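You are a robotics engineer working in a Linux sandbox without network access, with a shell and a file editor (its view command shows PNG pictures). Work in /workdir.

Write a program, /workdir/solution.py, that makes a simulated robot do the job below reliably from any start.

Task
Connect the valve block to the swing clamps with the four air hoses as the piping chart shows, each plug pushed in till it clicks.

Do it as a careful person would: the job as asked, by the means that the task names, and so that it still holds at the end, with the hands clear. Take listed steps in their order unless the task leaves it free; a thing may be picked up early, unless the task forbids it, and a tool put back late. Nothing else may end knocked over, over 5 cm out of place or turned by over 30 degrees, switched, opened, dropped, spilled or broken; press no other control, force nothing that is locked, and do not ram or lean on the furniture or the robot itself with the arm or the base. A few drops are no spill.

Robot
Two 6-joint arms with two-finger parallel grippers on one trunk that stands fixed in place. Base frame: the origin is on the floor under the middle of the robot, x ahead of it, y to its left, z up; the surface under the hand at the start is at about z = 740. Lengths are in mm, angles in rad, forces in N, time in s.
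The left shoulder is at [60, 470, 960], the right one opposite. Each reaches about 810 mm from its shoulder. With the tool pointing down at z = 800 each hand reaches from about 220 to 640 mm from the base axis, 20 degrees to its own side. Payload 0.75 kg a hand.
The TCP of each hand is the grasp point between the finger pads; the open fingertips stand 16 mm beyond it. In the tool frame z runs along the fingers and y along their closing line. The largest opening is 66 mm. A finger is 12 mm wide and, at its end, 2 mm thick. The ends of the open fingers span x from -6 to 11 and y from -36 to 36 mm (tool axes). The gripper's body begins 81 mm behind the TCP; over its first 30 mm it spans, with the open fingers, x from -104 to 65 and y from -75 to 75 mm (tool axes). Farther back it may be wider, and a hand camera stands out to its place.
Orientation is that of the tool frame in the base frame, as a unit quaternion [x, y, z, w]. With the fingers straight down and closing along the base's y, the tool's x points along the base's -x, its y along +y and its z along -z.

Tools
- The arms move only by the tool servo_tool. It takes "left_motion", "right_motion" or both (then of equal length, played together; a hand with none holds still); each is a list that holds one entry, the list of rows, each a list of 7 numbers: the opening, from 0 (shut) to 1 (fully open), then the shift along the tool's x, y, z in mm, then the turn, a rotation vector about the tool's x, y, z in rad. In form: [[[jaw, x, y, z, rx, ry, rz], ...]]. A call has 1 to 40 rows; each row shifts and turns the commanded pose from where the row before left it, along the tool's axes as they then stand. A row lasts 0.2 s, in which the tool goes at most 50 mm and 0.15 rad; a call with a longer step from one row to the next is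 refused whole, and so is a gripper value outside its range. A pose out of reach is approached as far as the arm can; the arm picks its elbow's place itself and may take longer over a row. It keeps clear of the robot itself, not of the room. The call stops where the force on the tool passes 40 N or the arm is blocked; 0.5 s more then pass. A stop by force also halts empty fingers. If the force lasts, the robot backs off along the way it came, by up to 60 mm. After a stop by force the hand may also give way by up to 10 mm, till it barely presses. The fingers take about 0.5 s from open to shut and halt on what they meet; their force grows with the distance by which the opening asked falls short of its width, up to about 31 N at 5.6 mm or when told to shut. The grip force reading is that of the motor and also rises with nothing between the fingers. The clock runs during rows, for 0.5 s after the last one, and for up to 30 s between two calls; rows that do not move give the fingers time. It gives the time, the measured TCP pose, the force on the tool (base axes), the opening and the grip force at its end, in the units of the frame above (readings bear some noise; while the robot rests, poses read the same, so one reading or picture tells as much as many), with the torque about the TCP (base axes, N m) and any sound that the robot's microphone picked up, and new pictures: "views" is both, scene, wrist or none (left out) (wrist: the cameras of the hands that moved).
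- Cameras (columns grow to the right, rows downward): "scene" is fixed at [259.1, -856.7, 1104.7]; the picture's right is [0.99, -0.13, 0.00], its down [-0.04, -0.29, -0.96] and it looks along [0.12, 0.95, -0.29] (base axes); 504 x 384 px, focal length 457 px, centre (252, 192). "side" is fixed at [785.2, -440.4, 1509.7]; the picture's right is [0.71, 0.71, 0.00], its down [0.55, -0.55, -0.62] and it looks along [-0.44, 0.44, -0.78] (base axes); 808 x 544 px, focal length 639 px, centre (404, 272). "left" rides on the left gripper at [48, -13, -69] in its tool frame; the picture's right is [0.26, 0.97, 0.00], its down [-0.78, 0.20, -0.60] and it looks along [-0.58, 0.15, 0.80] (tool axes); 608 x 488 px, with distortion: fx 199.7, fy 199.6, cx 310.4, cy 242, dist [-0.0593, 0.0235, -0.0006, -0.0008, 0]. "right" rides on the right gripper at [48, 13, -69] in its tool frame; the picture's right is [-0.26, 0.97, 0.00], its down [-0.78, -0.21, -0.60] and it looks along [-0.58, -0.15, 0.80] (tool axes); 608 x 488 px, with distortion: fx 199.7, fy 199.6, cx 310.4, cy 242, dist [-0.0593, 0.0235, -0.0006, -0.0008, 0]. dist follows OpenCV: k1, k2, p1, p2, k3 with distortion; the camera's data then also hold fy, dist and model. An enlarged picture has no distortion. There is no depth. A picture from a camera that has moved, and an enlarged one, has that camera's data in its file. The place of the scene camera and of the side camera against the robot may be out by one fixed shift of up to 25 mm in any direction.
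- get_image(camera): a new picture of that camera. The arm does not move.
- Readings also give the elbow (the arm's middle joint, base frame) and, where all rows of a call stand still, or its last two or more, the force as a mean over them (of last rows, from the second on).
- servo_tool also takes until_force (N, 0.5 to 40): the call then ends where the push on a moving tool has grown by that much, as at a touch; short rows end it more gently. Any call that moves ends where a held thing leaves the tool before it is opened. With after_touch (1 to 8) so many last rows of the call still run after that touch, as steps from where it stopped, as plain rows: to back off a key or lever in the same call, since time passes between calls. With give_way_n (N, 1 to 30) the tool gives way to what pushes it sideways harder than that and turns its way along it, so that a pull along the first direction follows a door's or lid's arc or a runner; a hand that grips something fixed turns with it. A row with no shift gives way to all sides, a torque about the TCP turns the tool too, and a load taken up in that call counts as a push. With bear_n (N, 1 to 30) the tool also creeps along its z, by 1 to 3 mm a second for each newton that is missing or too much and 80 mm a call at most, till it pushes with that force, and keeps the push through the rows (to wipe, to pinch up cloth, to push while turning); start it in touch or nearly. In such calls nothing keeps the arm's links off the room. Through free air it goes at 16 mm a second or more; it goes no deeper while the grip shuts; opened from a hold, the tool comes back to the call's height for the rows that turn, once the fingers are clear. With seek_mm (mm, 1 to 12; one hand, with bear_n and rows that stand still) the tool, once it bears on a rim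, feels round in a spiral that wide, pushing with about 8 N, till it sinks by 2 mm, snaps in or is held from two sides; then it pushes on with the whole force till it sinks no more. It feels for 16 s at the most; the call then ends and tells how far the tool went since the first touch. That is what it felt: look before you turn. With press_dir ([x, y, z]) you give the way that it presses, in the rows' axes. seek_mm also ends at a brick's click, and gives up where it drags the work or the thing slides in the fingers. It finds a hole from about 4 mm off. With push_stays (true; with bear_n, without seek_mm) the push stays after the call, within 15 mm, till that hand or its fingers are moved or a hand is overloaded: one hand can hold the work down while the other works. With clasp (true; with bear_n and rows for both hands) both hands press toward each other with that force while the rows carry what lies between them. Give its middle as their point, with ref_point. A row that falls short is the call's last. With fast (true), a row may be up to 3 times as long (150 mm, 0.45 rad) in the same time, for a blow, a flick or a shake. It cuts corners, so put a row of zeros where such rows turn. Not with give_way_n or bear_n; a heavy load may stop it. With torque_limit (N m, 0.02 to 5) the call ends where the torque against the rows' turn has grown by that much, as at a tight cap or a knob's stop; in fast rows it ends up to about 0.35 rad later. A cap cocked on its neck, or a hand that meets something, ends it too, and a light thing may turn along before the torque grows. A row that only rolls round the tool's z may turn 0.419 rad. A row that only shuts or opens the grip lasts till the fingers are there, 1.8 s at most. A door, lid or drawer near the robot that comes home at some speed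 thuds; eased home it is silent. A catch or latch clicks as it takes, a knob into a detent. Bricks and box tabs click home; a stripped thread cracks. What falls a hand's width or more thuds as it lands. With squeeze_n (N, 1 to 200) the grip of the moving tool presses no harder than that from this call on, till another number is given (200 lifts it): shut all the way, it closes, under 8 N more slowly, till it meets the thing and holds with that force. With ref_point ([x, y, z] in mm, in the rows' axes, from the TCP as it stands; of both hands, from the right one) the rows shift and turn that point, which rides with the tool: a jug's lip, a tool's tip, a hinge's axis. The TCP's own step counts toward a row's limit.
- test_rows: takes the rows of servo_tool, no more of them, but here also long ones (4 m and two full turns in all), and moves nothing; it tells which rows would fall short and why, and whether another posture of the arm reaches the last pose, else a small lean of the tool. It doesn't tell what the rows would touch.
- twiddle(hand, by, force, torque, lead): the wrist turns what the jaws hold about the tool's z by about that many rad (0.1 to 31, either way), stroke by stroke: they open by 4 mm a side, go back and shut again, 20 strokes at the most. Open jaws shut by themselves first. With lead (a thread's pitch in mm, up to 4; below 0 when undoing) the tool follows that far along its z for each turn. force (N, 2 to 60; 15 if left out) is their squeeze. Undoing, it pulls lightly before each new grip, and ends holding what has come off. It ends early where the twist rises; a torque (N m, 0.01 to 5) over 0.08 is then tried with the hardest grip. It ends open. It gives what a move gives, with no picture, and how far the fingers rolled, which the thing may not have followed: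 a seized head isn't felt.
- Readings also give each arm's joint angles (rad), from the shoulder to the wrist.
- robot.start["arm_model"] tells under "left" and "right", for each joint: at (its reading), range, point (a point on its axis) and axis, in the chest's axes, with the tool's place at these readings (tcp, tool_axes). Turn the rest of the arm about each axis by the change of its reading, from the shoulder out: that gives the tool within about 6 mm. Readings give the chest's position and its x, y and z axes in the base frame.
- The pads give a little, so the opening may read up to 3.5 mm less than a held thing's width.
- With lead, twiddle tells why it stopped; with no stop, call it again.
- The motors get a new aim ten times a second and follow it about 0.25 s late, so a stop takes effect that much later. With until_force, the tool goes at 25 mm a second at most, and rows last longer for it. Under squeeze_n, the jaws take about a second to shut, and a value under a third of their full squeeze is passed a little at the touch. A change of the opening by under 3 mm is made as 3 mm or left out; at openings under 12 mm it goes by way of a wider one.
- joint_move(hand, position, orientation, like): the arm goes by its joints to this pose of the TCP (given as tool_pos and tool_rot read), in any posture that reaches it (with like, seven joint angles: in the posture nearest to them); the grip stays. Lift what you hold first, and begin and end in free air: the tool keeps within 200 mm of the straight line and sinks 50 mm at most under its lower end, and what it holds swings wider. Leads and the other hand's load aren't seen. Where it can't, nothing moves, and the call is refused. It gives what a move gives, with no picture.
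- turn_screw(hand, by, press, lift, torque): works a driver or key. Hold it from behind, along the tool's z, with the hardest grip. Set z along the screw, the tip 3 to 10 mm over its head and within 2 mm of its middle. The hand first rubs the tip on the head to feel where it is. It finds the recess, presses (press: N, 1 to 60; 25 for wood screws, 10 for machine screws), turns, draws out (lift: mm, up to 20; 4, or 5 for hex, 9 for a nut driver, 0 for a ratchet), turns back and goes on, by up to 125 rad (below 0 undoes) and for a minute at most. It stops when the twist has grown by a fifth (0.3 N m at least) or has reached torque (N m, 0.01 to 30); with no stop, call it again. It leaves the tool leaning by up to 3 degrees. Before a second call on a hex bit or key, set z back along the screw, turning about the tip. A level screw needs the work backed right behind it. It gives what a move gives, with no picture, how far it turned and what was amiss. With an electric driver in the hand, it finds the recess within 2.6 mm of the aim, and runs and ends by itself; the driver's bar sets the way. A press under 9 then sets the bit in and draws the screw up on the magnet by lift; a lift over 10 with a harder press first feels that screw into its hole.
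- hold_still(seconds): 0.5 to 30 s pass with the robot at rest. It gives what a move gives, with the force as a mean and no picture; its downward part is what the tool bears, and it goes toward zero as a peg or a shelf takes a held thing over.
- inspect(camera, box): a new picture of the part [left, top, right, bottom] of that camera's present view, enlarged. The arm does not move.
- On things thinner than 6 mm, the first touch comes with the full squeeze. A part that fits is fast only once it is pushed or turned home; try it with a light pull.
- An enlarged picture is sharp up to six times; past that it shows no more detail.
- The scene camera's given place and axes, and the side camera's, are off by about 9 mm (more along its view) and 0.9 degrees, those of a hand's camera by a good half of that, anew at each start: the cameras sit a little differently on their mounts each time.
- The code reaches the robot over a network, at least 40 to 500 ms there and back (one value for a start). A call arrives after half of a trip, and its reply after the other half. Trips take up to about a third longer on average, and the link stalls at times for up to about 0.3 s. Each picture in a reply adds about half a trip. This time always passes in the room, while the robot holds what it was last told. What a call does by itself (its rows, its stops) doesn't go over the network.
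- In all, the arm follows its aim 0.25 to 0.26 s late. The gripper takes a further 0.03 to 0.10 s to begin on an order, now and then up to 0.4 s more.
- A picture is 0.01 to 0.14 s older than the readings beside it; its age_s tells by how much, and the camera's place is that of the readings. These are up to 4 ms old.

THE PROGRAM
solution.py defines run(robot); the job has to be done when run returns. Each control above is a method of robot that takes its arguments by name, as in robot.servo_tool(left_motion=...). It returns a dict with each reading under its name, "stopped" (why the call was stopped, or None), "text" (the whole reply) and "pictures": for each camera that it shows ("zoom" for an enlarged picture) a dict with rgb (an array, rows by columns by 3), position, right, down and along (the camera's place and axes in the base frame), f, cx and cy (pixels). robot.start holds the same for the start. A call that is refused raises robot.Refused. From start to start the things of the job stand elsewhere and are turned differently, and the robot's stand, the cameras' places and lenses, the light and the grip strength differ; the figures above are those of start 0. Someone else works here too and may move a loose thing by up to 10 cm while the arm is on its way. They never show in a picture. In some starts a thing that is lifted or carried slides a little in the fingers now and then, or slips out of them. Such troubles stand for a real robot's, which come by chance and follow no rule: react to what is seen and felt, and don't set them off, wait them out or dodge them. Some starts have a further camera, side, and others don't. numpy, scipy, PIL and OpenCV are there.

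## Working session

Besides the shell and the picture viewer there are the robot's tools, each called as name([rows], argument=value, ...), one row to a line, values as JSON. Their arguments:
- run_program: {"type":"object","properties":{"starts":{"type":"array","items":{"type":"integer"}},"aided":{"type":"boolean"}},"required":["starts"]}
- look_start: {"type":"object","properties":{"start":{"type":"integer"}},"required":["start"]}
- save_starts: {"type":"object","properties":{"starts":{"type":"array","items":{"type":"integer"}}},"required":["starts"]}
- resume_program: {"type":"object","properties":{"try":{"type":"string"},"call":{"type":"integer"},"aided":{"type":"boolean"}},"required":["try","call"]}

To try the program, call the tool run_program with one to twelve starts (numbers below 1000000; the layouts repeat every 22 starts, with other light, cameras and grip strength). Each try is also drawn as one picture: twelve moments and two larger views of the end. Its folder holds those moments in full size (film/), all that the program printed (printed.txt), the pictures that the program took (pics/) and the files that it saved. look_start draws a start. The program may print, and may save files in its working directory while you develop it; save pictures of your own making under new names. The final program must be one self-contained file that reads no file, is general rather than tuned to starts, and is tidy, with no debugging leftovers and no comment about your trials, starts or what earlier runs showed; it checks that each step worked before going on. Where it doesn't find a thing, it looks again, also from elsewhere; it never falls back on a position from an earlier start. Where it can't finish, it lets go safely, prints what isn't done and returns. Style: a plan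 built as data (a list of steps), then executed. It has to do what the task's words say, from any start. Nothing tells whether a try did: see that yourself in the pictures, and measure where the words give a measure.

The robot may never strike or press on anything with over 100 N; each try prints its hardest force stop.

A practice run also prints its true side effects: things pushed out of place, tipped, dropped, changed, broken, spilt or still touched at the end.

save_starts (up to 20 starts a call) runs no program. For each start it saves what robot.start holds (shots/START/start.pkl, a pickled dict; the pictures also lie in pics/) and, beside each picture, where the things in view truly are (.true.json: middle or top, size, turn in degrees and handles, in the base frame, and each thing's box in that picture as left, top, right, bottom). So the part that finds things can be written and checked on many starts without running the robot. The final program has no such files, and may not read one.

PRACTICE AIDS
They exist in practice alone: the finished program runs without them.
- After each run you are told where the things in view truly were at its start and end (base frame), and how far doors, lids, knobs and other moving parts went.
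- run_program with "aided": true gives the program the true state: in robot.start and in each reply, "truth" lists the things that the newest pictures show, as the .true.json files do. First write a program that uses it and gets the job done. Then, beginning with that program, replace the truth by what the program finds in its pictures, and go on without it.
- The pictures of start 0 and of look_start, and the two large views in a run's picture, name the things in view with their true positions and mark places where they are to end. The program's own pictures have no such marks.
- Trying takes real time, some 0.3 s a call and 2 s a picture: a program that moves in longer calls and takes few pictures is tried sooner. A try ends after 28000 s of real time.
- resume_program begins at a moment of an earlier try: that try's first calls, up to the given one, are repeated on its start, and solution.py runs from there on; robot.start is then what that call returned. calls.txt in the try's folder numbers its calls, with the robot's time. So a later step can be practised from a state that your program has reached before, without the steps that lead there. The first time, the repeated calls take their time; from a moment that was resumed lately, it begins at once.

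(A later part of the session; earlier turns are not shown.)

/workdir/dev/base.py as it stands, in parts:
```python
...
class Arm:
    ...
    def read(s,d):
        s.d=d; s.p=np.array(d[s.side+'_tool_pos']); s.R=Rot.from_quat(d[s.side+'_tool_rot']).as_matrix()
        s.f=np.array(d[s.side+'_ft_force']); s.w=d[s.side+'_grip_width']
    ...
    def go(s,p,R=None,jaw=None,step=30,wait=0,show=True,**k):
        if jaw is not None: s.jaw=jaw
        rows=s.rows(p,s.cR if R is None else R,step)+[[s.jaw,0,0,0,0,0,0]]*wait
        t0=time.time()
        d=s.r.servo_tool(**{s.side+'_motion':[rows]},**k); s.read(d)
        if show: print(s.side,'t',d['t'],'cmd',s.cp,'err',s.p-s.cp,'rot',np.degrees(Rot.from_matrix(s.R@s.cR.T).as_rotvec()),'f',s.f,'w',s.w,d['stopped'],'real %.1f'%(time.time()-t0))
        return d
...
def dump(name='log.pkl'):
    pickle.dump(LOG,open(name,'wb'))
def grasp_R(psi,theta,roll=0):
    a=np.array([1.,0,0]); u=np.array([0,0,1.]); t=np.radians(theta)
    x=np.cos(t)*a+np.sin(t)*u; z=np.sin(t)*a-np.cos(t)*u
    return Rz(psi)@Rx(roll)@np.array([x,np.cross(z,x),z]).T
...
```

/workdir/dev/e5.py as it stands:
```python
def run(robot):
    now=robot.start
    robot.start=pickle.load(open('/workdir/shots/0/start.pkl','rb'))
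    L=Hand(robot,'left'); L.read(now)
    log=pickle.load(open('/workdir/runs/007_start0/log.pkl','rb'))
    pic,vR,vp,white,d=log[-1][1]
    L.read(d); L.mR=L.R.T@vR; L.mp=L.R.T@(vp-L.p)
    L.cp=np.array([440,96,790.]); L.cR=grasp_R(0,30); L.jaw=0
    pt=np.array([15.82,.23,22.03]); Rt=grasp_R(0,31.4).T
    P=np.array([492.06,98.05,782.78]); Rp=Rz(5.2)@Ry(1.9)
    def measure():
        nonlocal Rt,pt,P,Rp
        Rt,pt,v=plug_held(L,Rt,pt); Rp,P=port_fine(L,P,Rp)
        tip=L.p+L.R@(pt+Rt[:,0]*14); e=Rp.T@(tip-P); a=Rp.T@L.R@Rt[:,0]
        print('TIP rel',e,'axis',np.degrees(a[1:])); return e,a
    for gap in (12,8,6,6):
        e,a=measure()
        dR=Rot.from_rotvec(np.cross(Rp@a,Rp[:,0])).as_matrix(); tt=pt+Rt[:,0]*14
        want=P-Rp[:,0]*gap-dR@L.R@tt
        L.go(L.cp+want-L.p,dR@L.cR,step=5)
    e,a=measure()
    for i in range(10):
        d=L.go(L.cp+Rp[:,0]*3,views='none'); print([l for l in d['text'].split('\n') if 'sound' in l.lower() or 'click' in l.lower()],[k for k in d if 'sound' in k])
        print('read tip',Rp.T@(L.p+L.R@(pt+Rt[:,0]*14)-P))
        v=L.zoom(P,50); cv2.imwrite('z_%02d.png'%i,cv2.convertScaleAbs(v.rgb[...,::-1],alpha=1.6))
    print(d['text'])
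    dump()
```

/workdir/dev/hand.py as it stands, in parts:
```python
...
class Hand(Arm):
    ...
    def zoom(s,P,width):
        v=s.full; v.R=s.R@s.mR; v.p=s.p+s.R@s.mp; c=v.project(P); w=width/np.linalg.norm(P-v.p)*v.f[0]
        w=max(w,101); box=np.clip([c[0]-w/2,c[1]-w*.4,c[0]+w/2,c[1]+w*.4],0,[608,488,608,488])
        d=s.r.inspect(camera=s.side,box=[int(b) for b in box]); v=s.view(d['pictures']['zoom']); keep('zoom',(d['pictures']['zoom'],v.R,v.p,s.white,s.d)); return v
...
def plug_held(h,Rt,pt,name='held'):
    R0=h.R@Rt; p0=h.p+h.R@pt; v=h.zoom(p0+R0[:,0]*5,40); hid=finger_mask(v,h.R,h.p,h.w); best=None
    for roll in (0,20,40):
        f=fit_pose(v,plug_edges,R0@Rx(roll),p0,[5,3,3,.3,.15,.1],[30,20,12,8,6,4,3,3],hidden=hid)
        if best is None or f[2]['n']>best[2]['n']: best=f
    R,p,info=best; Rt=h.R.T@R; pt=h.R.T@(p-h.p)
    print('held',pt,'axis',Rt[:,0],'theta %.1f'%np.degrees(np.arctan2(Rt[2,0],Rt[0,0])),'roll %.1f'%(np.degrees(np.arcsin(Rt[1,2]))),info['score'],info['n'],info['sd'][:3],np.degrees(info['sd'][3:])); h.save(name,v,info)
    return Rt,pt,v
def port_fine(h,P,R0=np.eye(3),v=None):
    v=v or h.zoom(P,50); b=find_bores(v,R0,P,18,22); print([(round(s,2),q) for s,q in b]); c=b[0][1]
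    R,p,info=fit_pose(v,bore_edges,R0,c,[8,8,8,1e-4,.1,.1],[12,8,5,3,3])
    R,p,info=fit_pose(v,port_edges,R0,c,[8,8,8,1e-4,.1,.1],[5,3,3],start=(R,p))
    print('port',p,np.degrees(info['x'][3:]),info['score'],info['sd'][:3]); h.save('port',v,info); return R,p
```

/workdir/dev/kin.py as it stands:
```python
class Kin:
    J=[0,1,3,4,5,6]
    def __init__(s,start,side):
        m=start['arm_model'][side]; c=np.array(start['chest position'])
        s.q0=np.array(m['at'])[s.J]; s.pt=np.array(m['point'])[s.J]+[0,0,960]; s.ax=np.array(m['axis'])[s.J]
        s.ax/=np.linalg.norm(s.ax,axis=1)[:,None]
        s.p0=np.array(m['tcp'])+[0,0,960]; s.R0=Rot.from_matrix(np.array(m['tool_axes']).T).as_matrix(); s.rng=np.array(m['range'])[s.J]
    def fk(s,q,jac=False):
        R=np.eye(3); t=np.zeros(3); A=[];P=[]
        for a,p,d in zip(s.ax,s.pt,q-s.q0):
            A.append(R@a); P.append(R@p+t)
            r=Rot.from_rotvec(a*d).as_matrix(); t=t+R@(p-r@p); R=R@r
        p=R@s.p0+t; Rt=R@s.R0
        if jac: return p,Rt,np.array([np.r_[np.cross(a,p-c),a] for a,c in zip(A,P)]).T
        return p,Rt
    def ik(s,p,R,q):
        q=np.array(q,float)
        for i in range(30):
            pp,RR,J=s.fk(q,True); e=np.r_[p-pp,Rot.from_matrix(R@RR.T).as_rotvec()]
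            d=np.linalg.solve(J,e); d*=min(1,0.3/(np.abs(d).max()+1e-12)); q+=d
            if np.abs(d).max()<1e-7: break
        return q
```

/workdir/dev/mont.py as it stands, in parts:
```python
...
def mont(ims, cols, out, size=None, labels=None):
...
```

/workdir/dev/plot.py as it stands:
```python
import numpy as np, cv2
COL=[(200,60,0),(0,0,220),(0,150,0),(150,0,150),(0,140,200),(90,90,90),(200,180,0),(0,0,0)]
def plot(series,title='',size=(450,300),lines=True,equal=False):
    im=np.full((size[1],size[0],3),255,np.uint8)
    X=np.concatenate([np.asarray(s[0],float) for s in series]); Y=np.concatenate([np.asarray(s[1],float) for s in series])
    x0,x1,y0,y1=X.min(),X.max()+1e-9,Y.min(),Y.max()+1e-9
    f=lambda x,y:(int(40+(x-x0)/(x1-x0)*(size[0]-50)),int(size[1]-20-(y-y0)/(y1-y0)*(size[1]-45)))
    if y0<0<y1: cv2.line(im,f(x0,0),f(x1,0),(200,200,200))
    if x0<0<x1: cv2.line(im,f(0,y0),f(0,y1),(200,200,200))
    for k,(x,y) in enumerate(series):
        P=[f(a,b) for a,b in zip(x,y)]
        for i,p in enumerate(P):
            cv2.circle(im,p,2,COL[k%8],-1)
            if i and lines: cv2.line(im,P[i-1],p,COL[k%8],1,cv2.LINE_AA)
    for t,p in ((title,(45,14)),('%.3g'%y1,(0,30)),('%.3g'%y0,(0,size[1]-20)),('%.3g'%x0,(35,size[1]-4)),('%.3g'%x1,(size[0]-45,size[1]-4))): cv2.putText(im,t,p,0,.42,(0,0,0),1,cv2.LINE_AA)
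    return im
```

View /workdir/v/a.png

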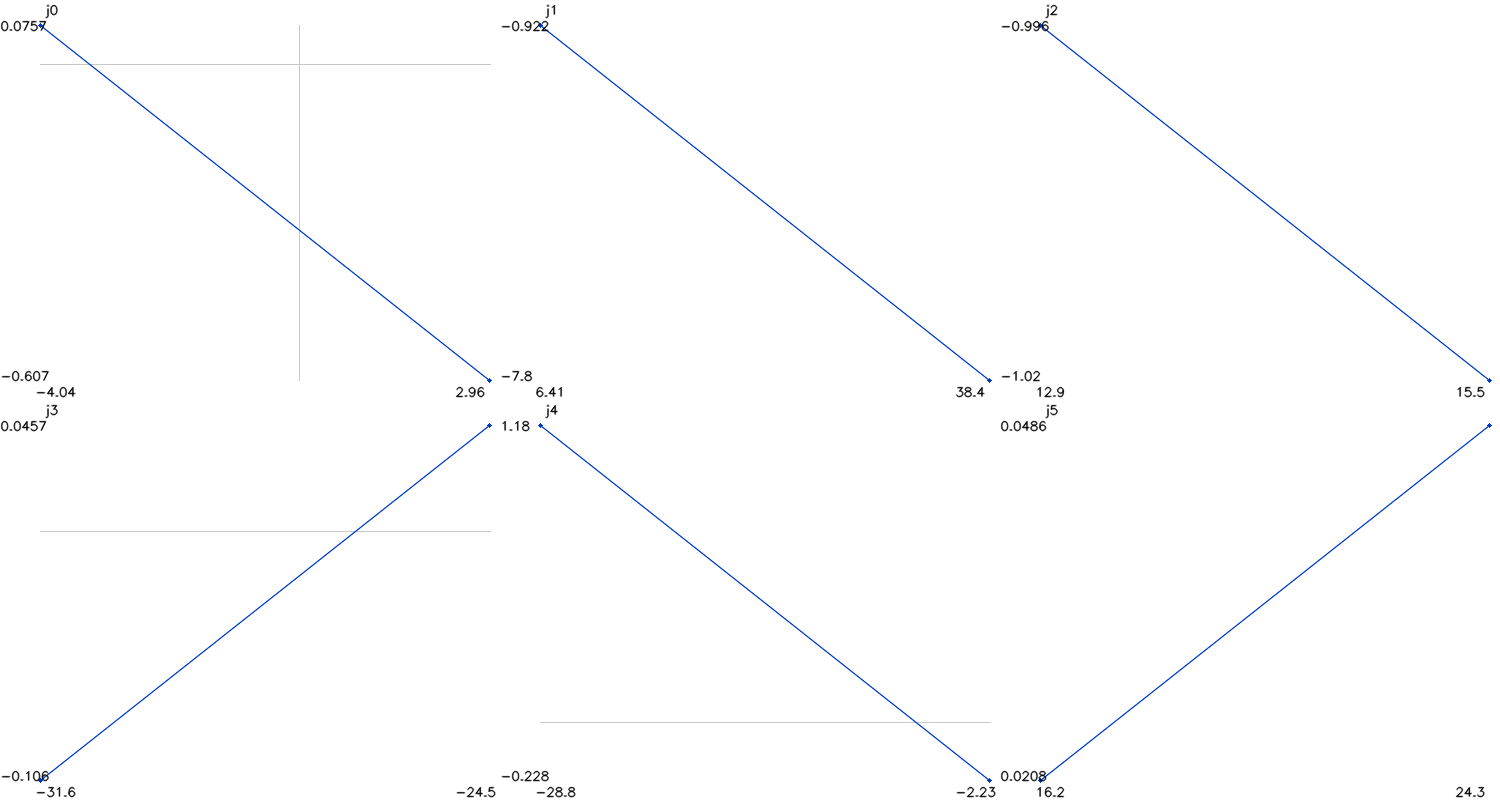

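```bash
cd /workdir; cat > dev/m10.py <<'EOF'
import sys; sys.path.insert(0,'dev')
exec(open('dev/base.py').read()); exec(open('dev/kin.py').read())
from plot import plot; from mont import mont
side='left'
log=pickle.load(open('runs/012_start0/log.pkl','rb')); K=Kin(log[0][1],side); E=[];TAU=[]
print(K.rng)
for i in (19,20,23,24,25,26,30):
    n,(cp,cR,d)=log[i]; print(i,cp,[l for l in d['text'].split('\n') if not l.startswith(('right','chest','left_ft','left_mo','left_grip','left_me'))])
for n,(cp,cR,d) in log[1:20]:
    q=np.array(d[side+'_joint angles'])[K.J]; qc=K.ik(cp,cR,q)
    J=K.fk(q,True)[2]; TAU.append(J.T@np.r_[np.array(d[side+'_mean force'])/1000,d[side+'_moment']]); E.append(qc-q)
E=np.array(E);TAU=np.array(TAU)
print(np.array([np.polyfit(E[:,i],TAU[:,i],1) for i in range(6)]).T)
mont([plot([(E[:,i]*1000,TAU[:,i])],'j%d'%i,(400,300)) for i in range(6)],3,'v/a.png')
EOF
python3 dev/m10.py
```

```text
[[-3.05  3.05]
 [-1.82  1.22]
 [ 0.03  3.11]
 [-3.05  3.05]
 [-1.83  2.2 ]
 [-3.05  3.05]]
19 [330.  330.  752.5] ['t: 33.1', 'left_tool_pos: [329.4, 329.3, 756.3]', 'left_tool_rot: [0.64, 0.768, 0.0, -0.003]', 'left_joint angles: [0.483, 0.361, 0.0, 2.281, -0.003, 0.506, -0.906]', 'left_elbow: [203.1, 395.0, 1220.0]', "left joints allow a turn about the tool's z of: [2.094, -4.014]"]
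20 [330.  330.  765.5] ['t: 41.1', 'left_tool_pos: [329.3, 330.5, 795.0]', 'left_tool_rot: [0.966, 0.002, 0.257, -0.003]', 'left_joint angles: [0.691, 0.164, 0.0, 2.592, -1.646, 0.328, -0.867]', 'left_elbow: [142.9, 400.8, 1246.1]', "left joints allow a turn about the tool's z of: [0.0, 0.0]"]
23 [330. 330. 758.] ['t: 45.2', 'left_tool_pos: [328.9, 331.0, 794.7]', 'left_tool_rot: [0.967, 0.002, 0.256, -0.003]', 'left_joint angles: [0.691, 0.164, 0.0, 2.594, -1.648, 0.328, -0.864]', 'left_elbow: [142.9, 400.8, 1246.1]', "left joints allow a turn about the tool's z of: [0.0, 0.0]"]
24 [330.  330.  755.5] ['t: 46.0', 'left_tool_pos: [328.8, 331.0, 794.6]', 'left_tool_rot: [0.967, 0.002, 0.256, -0.003]', 'left_joint angles: [0.691, 0.164, 0.0, 2.594, -1.648, 0.328, -0.864]', 'left_elbow: [142.9, 400.8, 1246.1]', "left hand out of reach, approached as far as the arm can: row 1 (row 1: the arm would meet the robot's body; short by 4.0 mm and 0.0 rad)", "left joints allow a turn about the tool's z of: [0.0, 0.0]"]
25 [330. 330. 753.] ['t: 47.4', 'left_tool_pos: [328.5, 331.0, 794.6]', 'left_tool_rot: [0.967, 0.002, 0.256, -0.003]', 'left_joint angles: [0.691, 0.164, 0.0, 2.594, -1.648, 0.328, -0.864]', 'left_elbow: [142.9, 400.8, 1246.1]', "left joints allow a turn about the tool's z of: [0.0, 0.0]"]
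26 [330.  330.  750.5] ['t: 48.8', 'left_tool_pos: [328.4, 331.1, 794.5]', 'left_tool_rot: [0.967, 0.001, 0.256, -0.003]', 'left_joint angles: [0.691, 0.164, 0.0, 2.594, -1.648, 0.328, -0.864]', 'left_elbow: [142.9, 400.8, 1246.1]', "left joints allow a turn about the tool's z of: [0.0, 0.0]"]
30 [330.  330.  740.5] ['t: 54.5', 'left_tool_pos: [327.9, 331.1, 793.9]', 'left_tool_rot: [0.967, 0.001, 0.256, -0.003]', 'left_joint angles: [0.693, 0.166, 0.0, 2.595, -1.648, 0.328, -0.864]', 'left_elbow: [142.9, 400.8, 1246.1]', "left joints allow a turn about the tool's z of: [0.0, 0.0]"]
[[ -65.43 -194.2  -176.09  -82.39  -91.27  -10.51]
 [  -0.02   -3.22   -0.47   -0.1     0.14   -0.03]]
```

View /workdir/v/a.png

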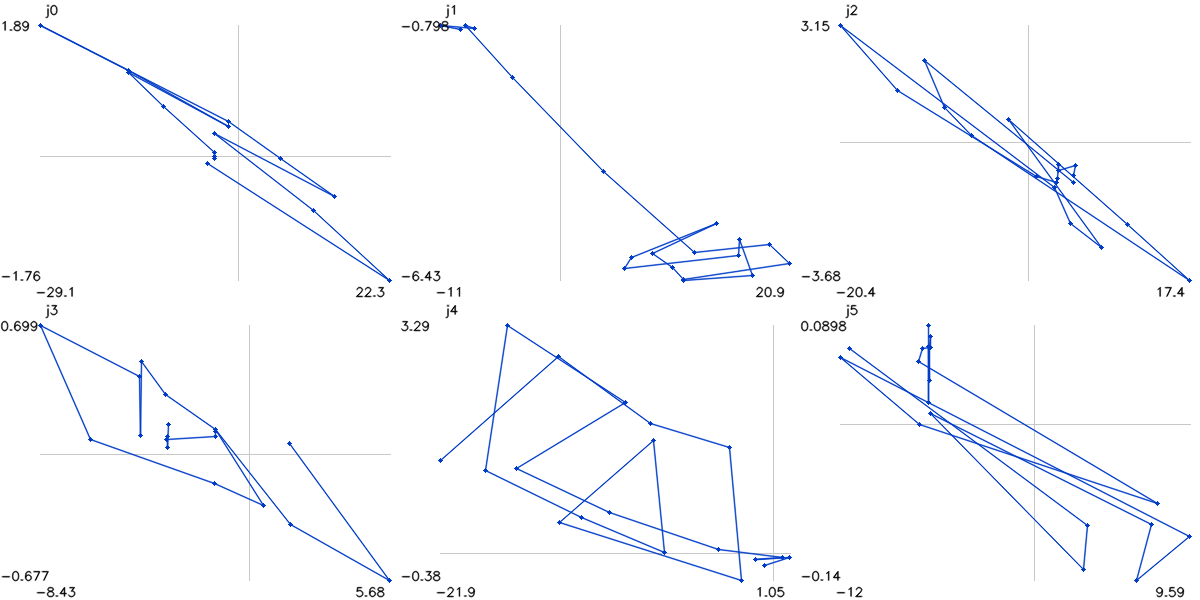

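```bash
cd /workdir; cat > dev/e9.py <<'EOF'
def run(robot):
    np.set_printoptions(precision=1,suppress=True,linewidth=200)
    a=Arm(robot,'left'); K=Kin(robot.start,'left')
    a.go([380,240,950],grasp_R(90,15)); a.go([420,100,870],grasp_R(0,30))
    def show(d):
        q=np.array(d['left_joint angles'])[K.J]; qc=K.ik(a.cp,a.cR,q); p,R=K.fk(q)
        print(a.cp,'err',a.p-a.cp,'fk',p-a.p,'rot',Rot.from_matrix(a.R@a.cR.T).as_rotvec()*1000,'q',np.round(q*1000).astype(int),'e',(qc-q)*1000)
    for dv,n,k in (([1.5,0,0],22,{}),([0,1.5,0],12,{}),([0,0,1.5],14,{}),([0,0,0],3,{})):
        for i in range(n): show(a.go(a.cp+dv,show=False,**k))
        print()
EOF
cat dev/base.py dev/kin.py dev/e9.py > solution.py
```

```text
(no output)
```

run_program(starts=[0])

```text
start 0: the program ran to its end; ended at 47 s after 53 calls; force stops 0; side effects: none; picture: runs/013_start0/film.png
truly, at the start (base frame, mm): red air hose middle [419.0, -2.0, 743.0]; red hose plug middle [458.0, 240.0, 747.0], turned 63.0 degrees; red hose plug middle [381.0, -244.0, 747.0], turned 33.0 degrees; blue air hose middle [336.0, -2.0, 745.0]; blue hose plug middle [371.0, 239.0, 747.0], turned 44.0 degrees; blue hose plug middle [281.0, -242.0, 747.0], turned -95.0 degrees; yellow air hose middle [452.0, -127.0, 744.0]; yellow hose plug middle [410.0, 114.0, 747.0], turned -71.0 degrees; yellow hose plug middle [475.0, -371.0, 747.0], turned 70.0 degrees; green air hose middle [310.0, -125.0, 743.0]; green hose plug middle [306.0, 118.0, 747.0], turned -174.0 degrees; green hose plug middle [317.0, -368.0, 747.0], turned 158.0 degrees
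truly, at the end (base frame, mm): red air hose middle [419.0, -2.0, 743.0]; red hose plug middle [458.0, 240.0, 747.0], turned 63.0 degrees; red hose plug middle [381.0, -244.0, 747.0], turned 33.0 degrees; blue air hose middle [336.0, -2.0, 745.0]; blue hose plug middle [371.0, 239.0, 747.0], turned 44.0 degrees; blue hose plug middle [281.0, -242.0, 747.0], turned -95.0 degrees; yellow air hose middle [452.0, -127.0, 744.0]; yellow hose plug middle [410.0, 114.0, 747.0], turned -71.0 degrees; yellow hose plug middle [475.0, -371.0, 747.0], turned 70.0 degrees; green air hose middle [310.0, -125.0, 743.0]; green hose plug middle [306.0, 118.0, 747.0], turned -174.0 degrees; green hose plug middle [317.0, -368.0, 747.0], turned 158.0 degrees; piping chart middle [749.0, -70.0, 873.0], turned -89.0 degrees
5] q [  881   518  1581  -574   785 -1899] e [ -4.6 -14.    1.7  -0.1   2.3 -10.5]
[453.  118.  874.5] err [-2.6 -0.2 -8.4] fk [ 0.1 -0.5  0.4] rot [9.7 9.9 2.6] q [  881   517  1581  -572   791 -1904] e [ -4.6 -15.4   0.3   0.   -0.4  -8.5]
[453. 118. 876.] err [-2.2 -0.5 -7.4] fk [ 0.4 -0.1  1. ] rot [5.3 7.9 3.5] q [  880   511  1581  -572   792 -1906] e [ -3.6 -11.9  -1.2   2.1   1.8  -9.5]
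[453.  118.  877.5] err [-2.6  0.  -8.5] fk [ 0.3 -0.   0.8] rot [9.1 9.9 4.5] q [  880   510  1581  -569   796 -1909] e [ -3.6 -13.3  -2.7   1.1   1.1  -9.4]
[453. 118. 879.] err [-3.   0.6 -8.7] fk [ 0.4 -0.3  0.3] rot [9.1 9.9 4.5] q [  880   508  1581  -567   799 -1911] e [ -3.6 -13.7  -4.2   1.2   1.4 -10.4]
[453.  118.  880.5] err [-3.2  0.7 -9.9] fk [ 0.2 -0.1 -0.2] rot [ 9.7 11.8  2.6] q [  880   508  1581  -565   801 -1915] e [ -3.6 -16.1  -5.7   1.2   2.8  -9.3]
[453. 118. 882.] err [-3.4  0.8 -9.5] fk [0.1 0.1 0.2] rot [ 9.7 11.8  2.6] q [  880   503  1581  -562   805 -1918] e [ -3.6 -13.5  -7.3   0.3   2.1  -9.2]
[453.  118.  883.5] err [ -3.7   1.6 -11. ] fk [-0.1  0.1 -0.1] rot [13.  14.2  5.6] q [  880   503  1581  -560   810 -1920] e [ -3.6 -15.8  -8.9   0.3   0.4 -10.1]
[453. 118. 885.] err [ -3.8   1.6 -10.6] fk [ 0.2 -0.2  0.1] rot [13.  14.2  5.6] q [  880   499  1581  -560   810 -1920] e [ -3.6 -14.1 -10.5   2.2   3.8 -13. ]
[453.  118.  886.5] err [ -4.3   2.1 -11.7] fk [ 0.1 -0.   0.4] rot [15.5 16.2  4.1] q [  880   497  1581  -557   815 -1925] e [ -3.6 -14.5 -12.2   1.2   2.2 -10.9]
[453. 118. 888.] err [ -4.    2.2 -11.9] fk [-0.  -0.1  0.3] rot [15.5 16.2  4.1] q [  880   496  1578  -555   820 -1927] e [ -3.6 -15.8 -10.8   1.2   0.5 -11.7]
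[453.  118.  889.5] err [ -4.    2.2 -12. ] fk [-0.  -0.   0.3] rot [15.5 16.2  4.1] q [  880   494  1576  -553   824 -1930] e [ -3.6 -16.1 -10.5   1.1  -0.1 -11.6]
[453. 118. 891.] err [ -4.    2.2 -11.1] fk [ 0.  -0.4  0.3] rot [15.5 16.2  4.1] q [  880   490  1574  -550   827 -1936] e [ -3.6 -14.3 -10.2   0.    0.3  -8.4]

[453. 118. 891.] err [ -3.9   2.1 -10.7] fk [ 0.1 -0.5  0.2] rot [15.5 16.2  4.1] q [  880   490  1573  -550   827 -1936] e [ -3.6 -14.3  -9.2   0.    0.3  -8.4]
[453. 118. 891.] err [ -3.8   1.7 -10.6] fk [-0.1  0.3  0.1] rot [13.5 16.2  3.6] q [  880   490  1573  -550   829 -1936] e [ -3.6 -14.3  -9.2   0.   -1.7  -8.4]
[453. 118. 891.] err [ -3.7   1.6 -10.2] fk [-0.2  0.4 -0.3] rot [13.5 14.2  3.6] q [  880   490  1573  -550   829 -1936] e [ -3.6 -14.3  -9.2   0.   -1.7  -8.4]
```

```bash
cd /workdir; cat runs/013_start0/printed.txt | head -44
```

```text
left t 3.4 cmd [380. 240. 950.] err [-0.5 -4.5 -4. ] rot [-0.3  0.3  0.5] f [ 6.1 -6.1 -0.2] w 66.0 None real 2.0
left t 6.8 cmd [420. 100. 870.] err [2.  1.4 7.3] rot [-0.9 -0.3  1.1] f [-0.2  0.7  1.8] w 66.0 None real 2.4
[421.5 100.  870. ] err [0.6 1.5 4.6] fk [ 0.1 -0.2  0.5] rot [-8.9 -2.8 10. ] q [  953   483  1613  -599   813 -1808] e [ 2.3 11.9 -2.7 -0.9 -3.2 -7.9]
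[423. 100. 870.] err [-0.9  1.4  4.3] fk [ 0.   0.  -0.2] rot [-5.9 -4.7  6.7] q [  953   485  1613  -599   813 -1813] e [-0.4 12.4 -7.1  0.6 -3.  -7. ]
[424.5 100.  870. ] err [-1.7  0.3  2.1] fk [0.1 0.1 0.3] rot [-3.  -2.2  3.3] q [  953   492  1607  -599   813 -1815] e [-3.1  7.9 -5.4  2.1 -2.7 -9.1]
[426. 100. 870.] err [-2.9 -0.4  2.2] fk [ 0.  0. -0.] rot [-3.  -2.2  3.3] q [  953   494  1604  -597   813 -1819] e [-5.7  8.4 -6.8  1.5 -2.5 -9.2]
[427.5 100.  870. ] err [-2.8 -0.9  2. ] fk [ 0.1 -0.4  0.7] rot [-4.4 -2.2  0.9] q [  951   497  1597  -595   813 -1824] e [-6.4  7.9 -4.3  1.  -2.2 -8.4]
[429. 100. 870.] err [-3.5 -0.5  2.4] fk [-0.3 -0.  -0.8] rot [-2.4 -2.2  1.4] q [  949   499  1597  -593   813 -1826] e [ -7.1   8.4  -8.7   0.5  -1.9 -10.5]
[430.5 100.  870. ] err [-3.3 -0.1  2.3] fk [ 0.7  0.2 -0.2] rot [-3.  -2.2  3.3] q [  944   501  1592  -593   813 -1831] e [-4.7  9.  -8.2  2.  -1.5 -9.6]
[432. 100. 870.] err [-3.1 -0.6  3. ] fk [0.5 0.1 0.1] rot [-4.4 -2.2  0.9] q [  942   503  1585  -590   815 -1838] e [-5.3  9.5 -5.7  0.6 -3.2 -6.7]
[433.5 100.  870. ] err [-3.3  0.3  2.9] fk [0.  0.2 0. ] rot [-1.  -0.3  3.9] q [  939   503  1585  -588   815 -1841] e [ -5.   12.1 -10.2   0.1  -2.8  -7.8]
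[435. 100. 870.] err [-3.4  0.2  2.8] fk [-0.1 -0.1  0. ] rot [-2.4 -0.3  1.4] q [  937   506  1580  -586   815 -1847] e [-5.6 11.7 -9.8 -0.4 -2.4 -5.9]
[436.5 100.  870. ] err [-3.4  0.8  2.7] fk [ 0.1 -0.5  0.3] rot [-1.  -0.3  3.9] q [  934   508  1576  -585   815 -1850] e [ -5.2  12.3 -10.4   0.2  -2.   -7.1]
[438. 100. 870.] err [-3.5 -0.3  2.9] fk [0.2 0.2 0.1] rot [-2.4 -2.2  1.4] q [  932   511  1571  -585   815 -1854] e [ -5.8  11.9 -10.    1.7  -1.6  -7.2]
[439.5 100.  870. ] err [-3.4 -0.1  2.6] fk [-0.2 -0.3 -0.2] rot [-2.4 -2.2  1.4] q [  930   515  1566  -583   815 -1857] e [-6.4 10.5 -9.7  1.3 -1.1 -8.3]
[441. 100. 870.] err [-2.4 -0.4  3.2] fk [0.2 0.  0.2] rot [-2.4 -2.2  1.4] q [  925   518  1557  -579   817 -1866] e [-3.9 10.2 -5.4 -1.1 -2.6 -3.4]
[442.5 100.  870. ] err [-3.3 -0.8  1.6] fk [-0.1  0.2 -0.1] rot [-2.4 -0.3  1.4] q [  925   524  1553  -579   819 -1866] e [-6.5  6.8 -6.1  0.5 -4.1 -7.6]
[444. 100. 870.] err [-3.4 -0.2  1.9] fk [ 0.1 -0.1  0.5] rot [-2.4 -0.3  1.4] q [  922   524  1550  -578   819 -1869] e [-6.1  9.5 -7.9  1.1 -3.6 -8.7]
[445.5 100.  870. ] err [-2.7  0.5  2.1] fk [-0.5  0.2  0.3] rot [-2.4 -0.3  1.4] q [  918   525  1548  -576   819 -1874] e [ -4.6  11.2 -10.6   0.7  -3.1  -7.8]
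[447. 100. 870.] err [-3.8  0.   2. ] fk [-0.6  0.3 -0.7] rot [-2.4 -0.3  1.4] q [  918   529  1545  -576   819 -1876] e [ -7.1   9.9 -12.5   2.3  -2.5 -10. ]
[448.5 100.  870. ] err [-3.6 -1.4  1.9] fk [ 0.1 -0.1  0.2] rot [-2.4 -2.2  1.4] q [  916   534  1534  -574   819 -1880] e [ -7.7   7.6  -6.3   1.9  -1.9 -10.1]
[450. 100. 870.] err [-3.3 -1.5  2.8] fk [-0.3  0.5 -0.5] rot [-2.4 -2.2  1.4] q [  913   536  1529  -571   822 -1887] e [-7.2  8.3 -6.2  0.5 -4.3 -7.2]
[451.5 100.  870. ] err [-3.  -0.7  3. ] fk [ 0.   0.1 -0.2] rot [-2.4 -0.3  1.4] q [  909   538  1524  -569   822 -1892] e [-5.7  9.1 -6.1  0.1 -3.7 -6.4]
[453. 100. 870.] err [-3.9 -0.5  2.5] fk [-0.1 -0.3  0.2] rot [-2.4 -0.3  1.4] q [  908   539  1522  -567   822 -1894] e [-7.2 10.9 -9.  -0.2 -3.1 -8.5]

[453.  101.5 870. ] err [-2.8 -1.1  2.4] fk [-0.5 -0.4  0.3] rot [-0.5 -0.3  1.9] q [  906   539  1522  -567   822 -1895] e [-7.2  7.4 -2.8 -1.1 -6.3 -7.5]
[453. 103. 870.] err [-2.3 -2.6  2.7] fk [-0.1 -0.2  0.1] rot [-4.9 -2.2  2.8] q [  904   539  1522  -567   819 -1895] e [-7.1  3.9  3.4 -2.1 -6.5 -7.5]
[453.  104.5 870. ] err [-2.2 -3.8  2.1] fk [-0.4 -0.4  0.1] rot [-4.9 -0.3  2.8] q [  904   539  1524  -567   817 -1895] e [-9.1  0.4  7.6 -3.  -7.8 -7.5]
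[453. 106. 870.] err [-2.1 -3.8  0.7] fk [-0.2 -0.2  0. ] rot [-3.   1.6  3.3] q [  901   539  1529  -567   813 -1895] e [-8.2 -3.   8.7 -4.  -7.  -7.6]
[453.  107.5 870. ] err [-1.2 -3.9 -0.2] fk [-0.   0.1  0.1] rot [-5.4  1.6  4.8] q [  897   539  1532  -567   810 -1897] e [-6.2 -6.4 11.8 -4.9 -7.2 -5.6]
[453. 109. 870.] err [-2.  -3.2 -3.4] fk [-0.1  0.2  0.1] rot [-0.5  6.   1.9] q [  895   539  1543  -569   803 -1897] e [-6.2 -9.9  6.9 -3.8 -3.4 -5.7]
[453.  110.5 870. ] err [-3.  -2.6 -5.5] fk [-0.1  0.1 -0.5] rot [5.3 7.9 3.5] q [  894   539  1552  -571   799 -1897] e [ -7.2 -13.3   3.9  -2.7  -2.5  -5.8]
[453. 112. 870.] err [-1.8 -2.6 -5.5] fk [0.2 0.1 0. ] rot [3.3 7.9 3. ] q [  890   538  1552  -571   799 -1897] e [ -5.3 -15.6   9.9  -3.7  -5.7  -5.9]
[453.  113.5 870. ] err [-2.4 -2.6 -6. ] fk [-0.6 -0.1 -0.4] rot [5.3 7.9 3.5] q [  890   534  1562  -572   794 -1897] e [ -7.3 -15.    5.9  -3.6  -3.8  -6.1]
[453. 115. 870.] err [-2.4 -2.6 -5.8] fk [-0.  -0.  -0.2] rot [5.3 7.9 3.5] q [  887   531  1566  -572   792 -1897] e [ -6.4 -15.4   7.8  -4.5  -5.   -6.2]
[453.  116.5 870. ] err [-2.1 -2.6 -6.5] fk [-0.1 -0.1  0.2] rot [3.3 7.9 3. ] q [  885   529  1571  -574   789 -1897] e [ -6.5 -16.7   8.7  -3.4  -5.1  -6.4]
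[453. 118. 870.] err [-2.1 -2.3 -6. ] fk [0.4 0.3 0.2] rot [3.3 7.9 3. ] q [  881   524  1578  -574   785 -1897] e [ -4.6 -15.    7.5  -4.3  -4.2  -6.6]

[453.  118.  871.5] err [-1.8 -1.8 -5.4] fk [-0.1 -0.1  0.3] rot [1.4 6.  2.4] q [  881   518  1581  -574   784 -1899] e [ -4.6 -11.5   3.2  -2.2   0.   -7.6]
[453. 118. 873.] err [-2.  -1.1 -7.2] fk [ 0.1 -0.6  0.5] rot [5.3 6.  3.5] q [  881   518  1581  -574   785 -1899] e [ -4.6 -14.    1.7  -0.1   2.3 -10.5]
[453.  118.  874.5] err [-2.6 -0.2 -8.4] fk [ 0.1 -0.5  0.4] rot [9.7 9.9 2.6] q [  881   517  1581  -572   791 -1904] e [ -4.6 -15.4   0.3   0.   -0.4  -8.5]
[453. 118. 876.] err [-2.2 -0.5 -7.4] fk [ 0.4 -0.1  1. ] rot [5.3 7.9 3.5] q [  880   511  1581  -572   792 -1906] e [ -3.6 -11.9  -1.2   2.1   1.8  -9.5]
[453.  118.  877.5] err [-2.6  0.  -8.5] fk [ 0.3 -0.   0.8] rot [9.1 9.9 4.5] q [  880   510  1581  -569   796 -1909] e [ -3.6 -13.3  -2.7   1.1   1.1  -9.4]
[453. 118. 879.] err [-3.   0.6 -8.7] fk [ 0.4 -0.3  0.3] rot [9.1 9.9 4.5] q [  880   508  1581  -567   799 -1911] e [ -3.6 -13.7  -4.2   1.2   1.4 -10.4]
```

```bash
cd /workdir; cat > dev/fine.py <<'EOF'
STIFF=np.array([70,190,170,80,80,10.]); PLAY=np.array([6,12,7,2,2.5,3])*1e-3
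class Fine:
    def __init__(s,h,K):
        s.h=h; s.K=K; s.edge=np.array([-PLAY,PLAY]); s.bias=np.zeros(6)
    def q(s):
        h=s.h; return s.K.ik(h.p,h.R,np.array(h.d[h.side+'_joint angles'])[s.K.J])
    def to(s,p,R,force=None,at=None,learn=.6,**k):
        h=s.h; q=s.q(); g=s.K.ik(p,R,q); qc=s.K.ik(h.cp,h.cR,q); m=g-q
        frac=np.clip(m/1.0e-3,-1,1); edge=np.where(m>0,s.edge[1],s.edge[0]); now=np.clip(qc-q-s.bias,s.edge[0],s.edge[1])
        lead=now+np.abs(frac)*(edge-now); s.bias=np.zeros(6)
        if force is not None:
            J=s.K.fk(g,True)[2]; s.bias=(J[:3].T@force+J[3:].T@np.cross(at-p,force))/1000/STIFF
        cp,cR=s.K.fk(g+lead+s.bias); d=h.go(cp,cR,show=False,**k)
        e=(g-s.q())*np.abs(frac)*learn
        s.edge+=np.where(m>0,[[.5],[1]],[[1],[.5]])*e
        return d
EOF
python3 - <<'EOF'
s=open('/workdir/dev/e5.py').read()
i=s.index('    for gap in')
s=s[:i].replace("Rt,pt,v=plug_held(L,Rt,pt); Rp,P=port_fine(L,P,Rp)","Rt,pt,v=plug_held(L,Rt,pt); Rp,P=port_fine(L,P,Rp)")+'''    F=Fine(L,Kin(robot.start,'left'))
    def rel(): return Rp.T@(L.p+L.R@(pt+Rt[:,0]*14)-P)
    def to(x,y,z,f=None,**k):
        a=L.R@Rt[:,0]; R=Rot.from_rotvec(np.cross(a,Rp[:,0])).as_matrix()@L.R; T=P+Rp@[x,y,z]
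        d=F.to(T-R@(pt+Rt[:,0]*14),R,None if f is None else Rp[:,0]*f,T,**k)
        print('want',[x,y,z],f,'got',rel(),'f',L.f,'w',L.w,d['stopped'],[(k,d[k]) for k in d if 'sound' in k or 'heard' in k or 'micro' in k]); return d
    measure()
    for x in (-10,-8,-6): to(x,0,0)
    measure(); to(-5,0,0); to(-4,0,0)
    n=0
    for y,z in ((0,0),(1,0),(-1,0),(0,1),(0,-1),(2,0),(-2,0),(0,2),(0,-2),(1.5,1.5),(-1.5,-1.5)):
        print('--',y,z)
        to(-5,y,z); to(-3,y,z); to(-1,y,z); to(1,y,z,learn=0); to(3,y,z,learn=0); to(5,y,z,learn=0)
        v=L.zoom(P,50); cv2.imwrite('z_%02d.png'%n,cv2.convertScaleAbs(v.rgb[...,::-1],alpha=1.6)); n+=1
        r=rel(); to(-4,r[1],r[2],learn=0)
    dump()
'''
open('/workdir/dev/e10.py','w').write(s)
EOF
cat dev/base.py dev/kin.py dev/vis.py dev/hand.py dev/fine.py dev/e10.py > solution.py
```

```text
(no output)
```

resume_program(try="007_start0", call=20)

```text
start 0: the program ran to its end; ended at 90 s after 97 calls; force stops 0; side effects: air red hose a is still touched; picture: runs/014_start0/film.png
truly, at the start (base frame, mm): red air hose middle [419.0, -2.0, 743.0]; red hose plug middle [458.0, 240.0, 747.0], turned 63.0 degrees; red hose plug middle [381.0, -244.0, 747.0], turned 33.0 degrees; blue air hose middle [336.0, -2.0, 745.0]; blue hose plug middle [371.0, 239.0, 747.0], turned 44.0 degrees; blue hose plug middle [281.0, -242.0, 747.0], turned -95.0 degrees; yellow air hose middle [452.0, -127.0, 744.0]; yellow hose plug middle [410.0, 114.0, 747.0], turned -71.0 degrees; yellow hose plug middle [475.0, -371.0, 747.0], turned 70.0 degrees; green air hose middle [310.0, -125.0, 743.0]; green hose plug middle [306.0, 118.0, 747.0], turned -174.0 degrees; green hose plug middle [317.0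, -368.0, 747.0], turned 158.0 degrees
truly, at the end (base frame, mm): red air hose middle [384.0, -74.0, 754.0]; red hose plug middle [467.0, 83.0, 784.0], turned 92.0 degrees; red hose plug middle [377.0, -309.0, 747.0], turned 138.0 degrees; blue air hose middle [336.0, -2.0, 745.0]; blue hose plug middle [371.0, 239.0, 747.0], turned 44.0 degrees; blue hose plug middle [281.0, -242.0, 747.0], turned -95.0 degrees; yellow air hose middle [413.0, -135.0, 745.0]; yellow hose plug middle [401.0, 104.0, 747.0], turned 28.0 degrees; yellow hose plug middle [476.0, -370.0, 747.0], turned 64.0 degrees; green air hose middle [310.0, -125.0, 743.0]; green hose plug middle [306.0, 118.0, 747.0], turned -174.0 degrees; green hose plug middle [317.0, -368.0, 747.0], turned 158.0 degrees; piping chart middle [749.0, -70.0, 873.0], turned -89.0 degrees; ramp shoe middle [430.0, -710.0, 759.0], turned 90.0 degrees
 -1.49  2.76] f [ 6.  -7.1 -4.1] w 14.3 None []
want [-3, 0, 2] None got [-3.19  0.86  2.16] f [-1.9  1.4 -0.1] w 14.3 None []
want [-1, 0, 2] None got [-0.19  0.76  1.96] f [-5.3  6.6  1.9] w 14.3 None []
want [1, 0, 2] None got [ 1.14 -0.42  1.1 ] f [-7.   6.6  3.1] w 14.3 None []
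want [3, 0, 2] None got [ 0.96 -0.5   1.46] f [-6.5  6.5 -0.1] w 14.3 None []
want [5, 0, 2] None got [ 1.06 -1.19 -0.23] f [-8.8  7.3  2.8] w 14.3 None []
want [-4, np.float64(-1.1909255361924822), np.float64(-0.22826230443984025)] None got [-2.68 -0.27 -0.9 ] f [ 5.5 -6.6 -4.6] w 14.3 None []
-- 0 -2
want [-5, 0, -2] None got [-4.38  1.81 -1.44] f [ 5.8 -6.9 -4. ] w 14.3 None []
want [-3, 0, -2] None got [-3.32 -0.11 -3.18] f [-4.8  5.5  1.6] w 14.3 None []
want [-1, 0, -2] None got [-1.73 -0.86 -1.63] f [-5.4  6.   1.6] w 14.3 None []
want [1, 0, -2] None got [ 0.56 -0.18 -1.59] f [-2.3  1.9  2. ] w 14.3 None []
want [3, 0, -2] None got [ 1.21  1.16 -4.03] f [-5.5  5.6  1.9] w 14.3 None []
want [5, 0, -2] None got [ 2.31 -0.14 -4.27] f [-7.2  6.7  2.3] w 14.3 None []
want [-4, np.float64(-0.14023316798684657), np.float64(-4.269286872253716)] None got [-4.39 -0.67 -4.92] f [ 5.3 -6.4 -3.7] w 14.3 None []
-- 1.5 1.5
want [-5, 1.5, 1.5] None got [-5.68 -0.34  2.41] f [ 4.8 -7.4 -4.6] w 14.3 None []
want [-3, 1.5, 1.5] None got [-4.5   3.19  1.12] f [-4.3  6.5  2. ] w 14.3 None []
want [-1, 1.5, 1.5] None got [-1.21  2.83  0.65] f [-5.1  6.6  1.7] w 14.3 None []
want [1, 1.5, 1.5] None got [0.87 2.64 1.21] f [-4.9  7.6  1.4] w 14.3 None []
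want [3, 1.5, 1.5] None got [1.   2.07 0.35] f [-7.7  7.5  1.4] w 14.3 None []
want [5, 1.5, 1.5] None got [ 1.1   1.63 -0.15] f [-8.6  7.9  2.5] w 14.3 None []
want [-4, np.float64(1.6260617201665641), np.float64(-0.1507983530912283)] None got [-2.22  2.3  -0.26] f [ 5.6 -7.4 -4.3] w 14.3 None []
-- -1.5 -1.5
want [-5, -1.5, -1.5] None got [-4.4  -0.29 -1.18] f [-5.2  7.4  2. ] w 14.3 None []
want [-3, -1.5, -1.5] None got [-2.32  0.71 -1.67] f [-5.6  5.6  1. ] w 14.3 None []
want [-1, -1.5, -1.5] None got [-1.06 -1.1  -1.74] f [-6.5  7.   1.7] w 14.3 None []
want [1, -1.5, -1.5] None got [ 1.52 -0.5  -3.32] f [-5.4  7.4  1.7] w 14.3 None []
want [3, -1.5, -1.5] None got [ 1.95 -1.24 -3.8 ] f [-7.7  7.3  1.6] w 14.3 None []
want [5, -1.5, -1.5] None got [ 3.19 -0.98 -4.54] f [-7.4  8.   2.4] w 14.3 None []
want [-4, np.float64(-0.9813948869492557), np.float64(-4.537326206661577)] None got [-3.56 -2.39 -6.47] f [ 6.7 -7.9 -3.3] w 14.3 None []
```

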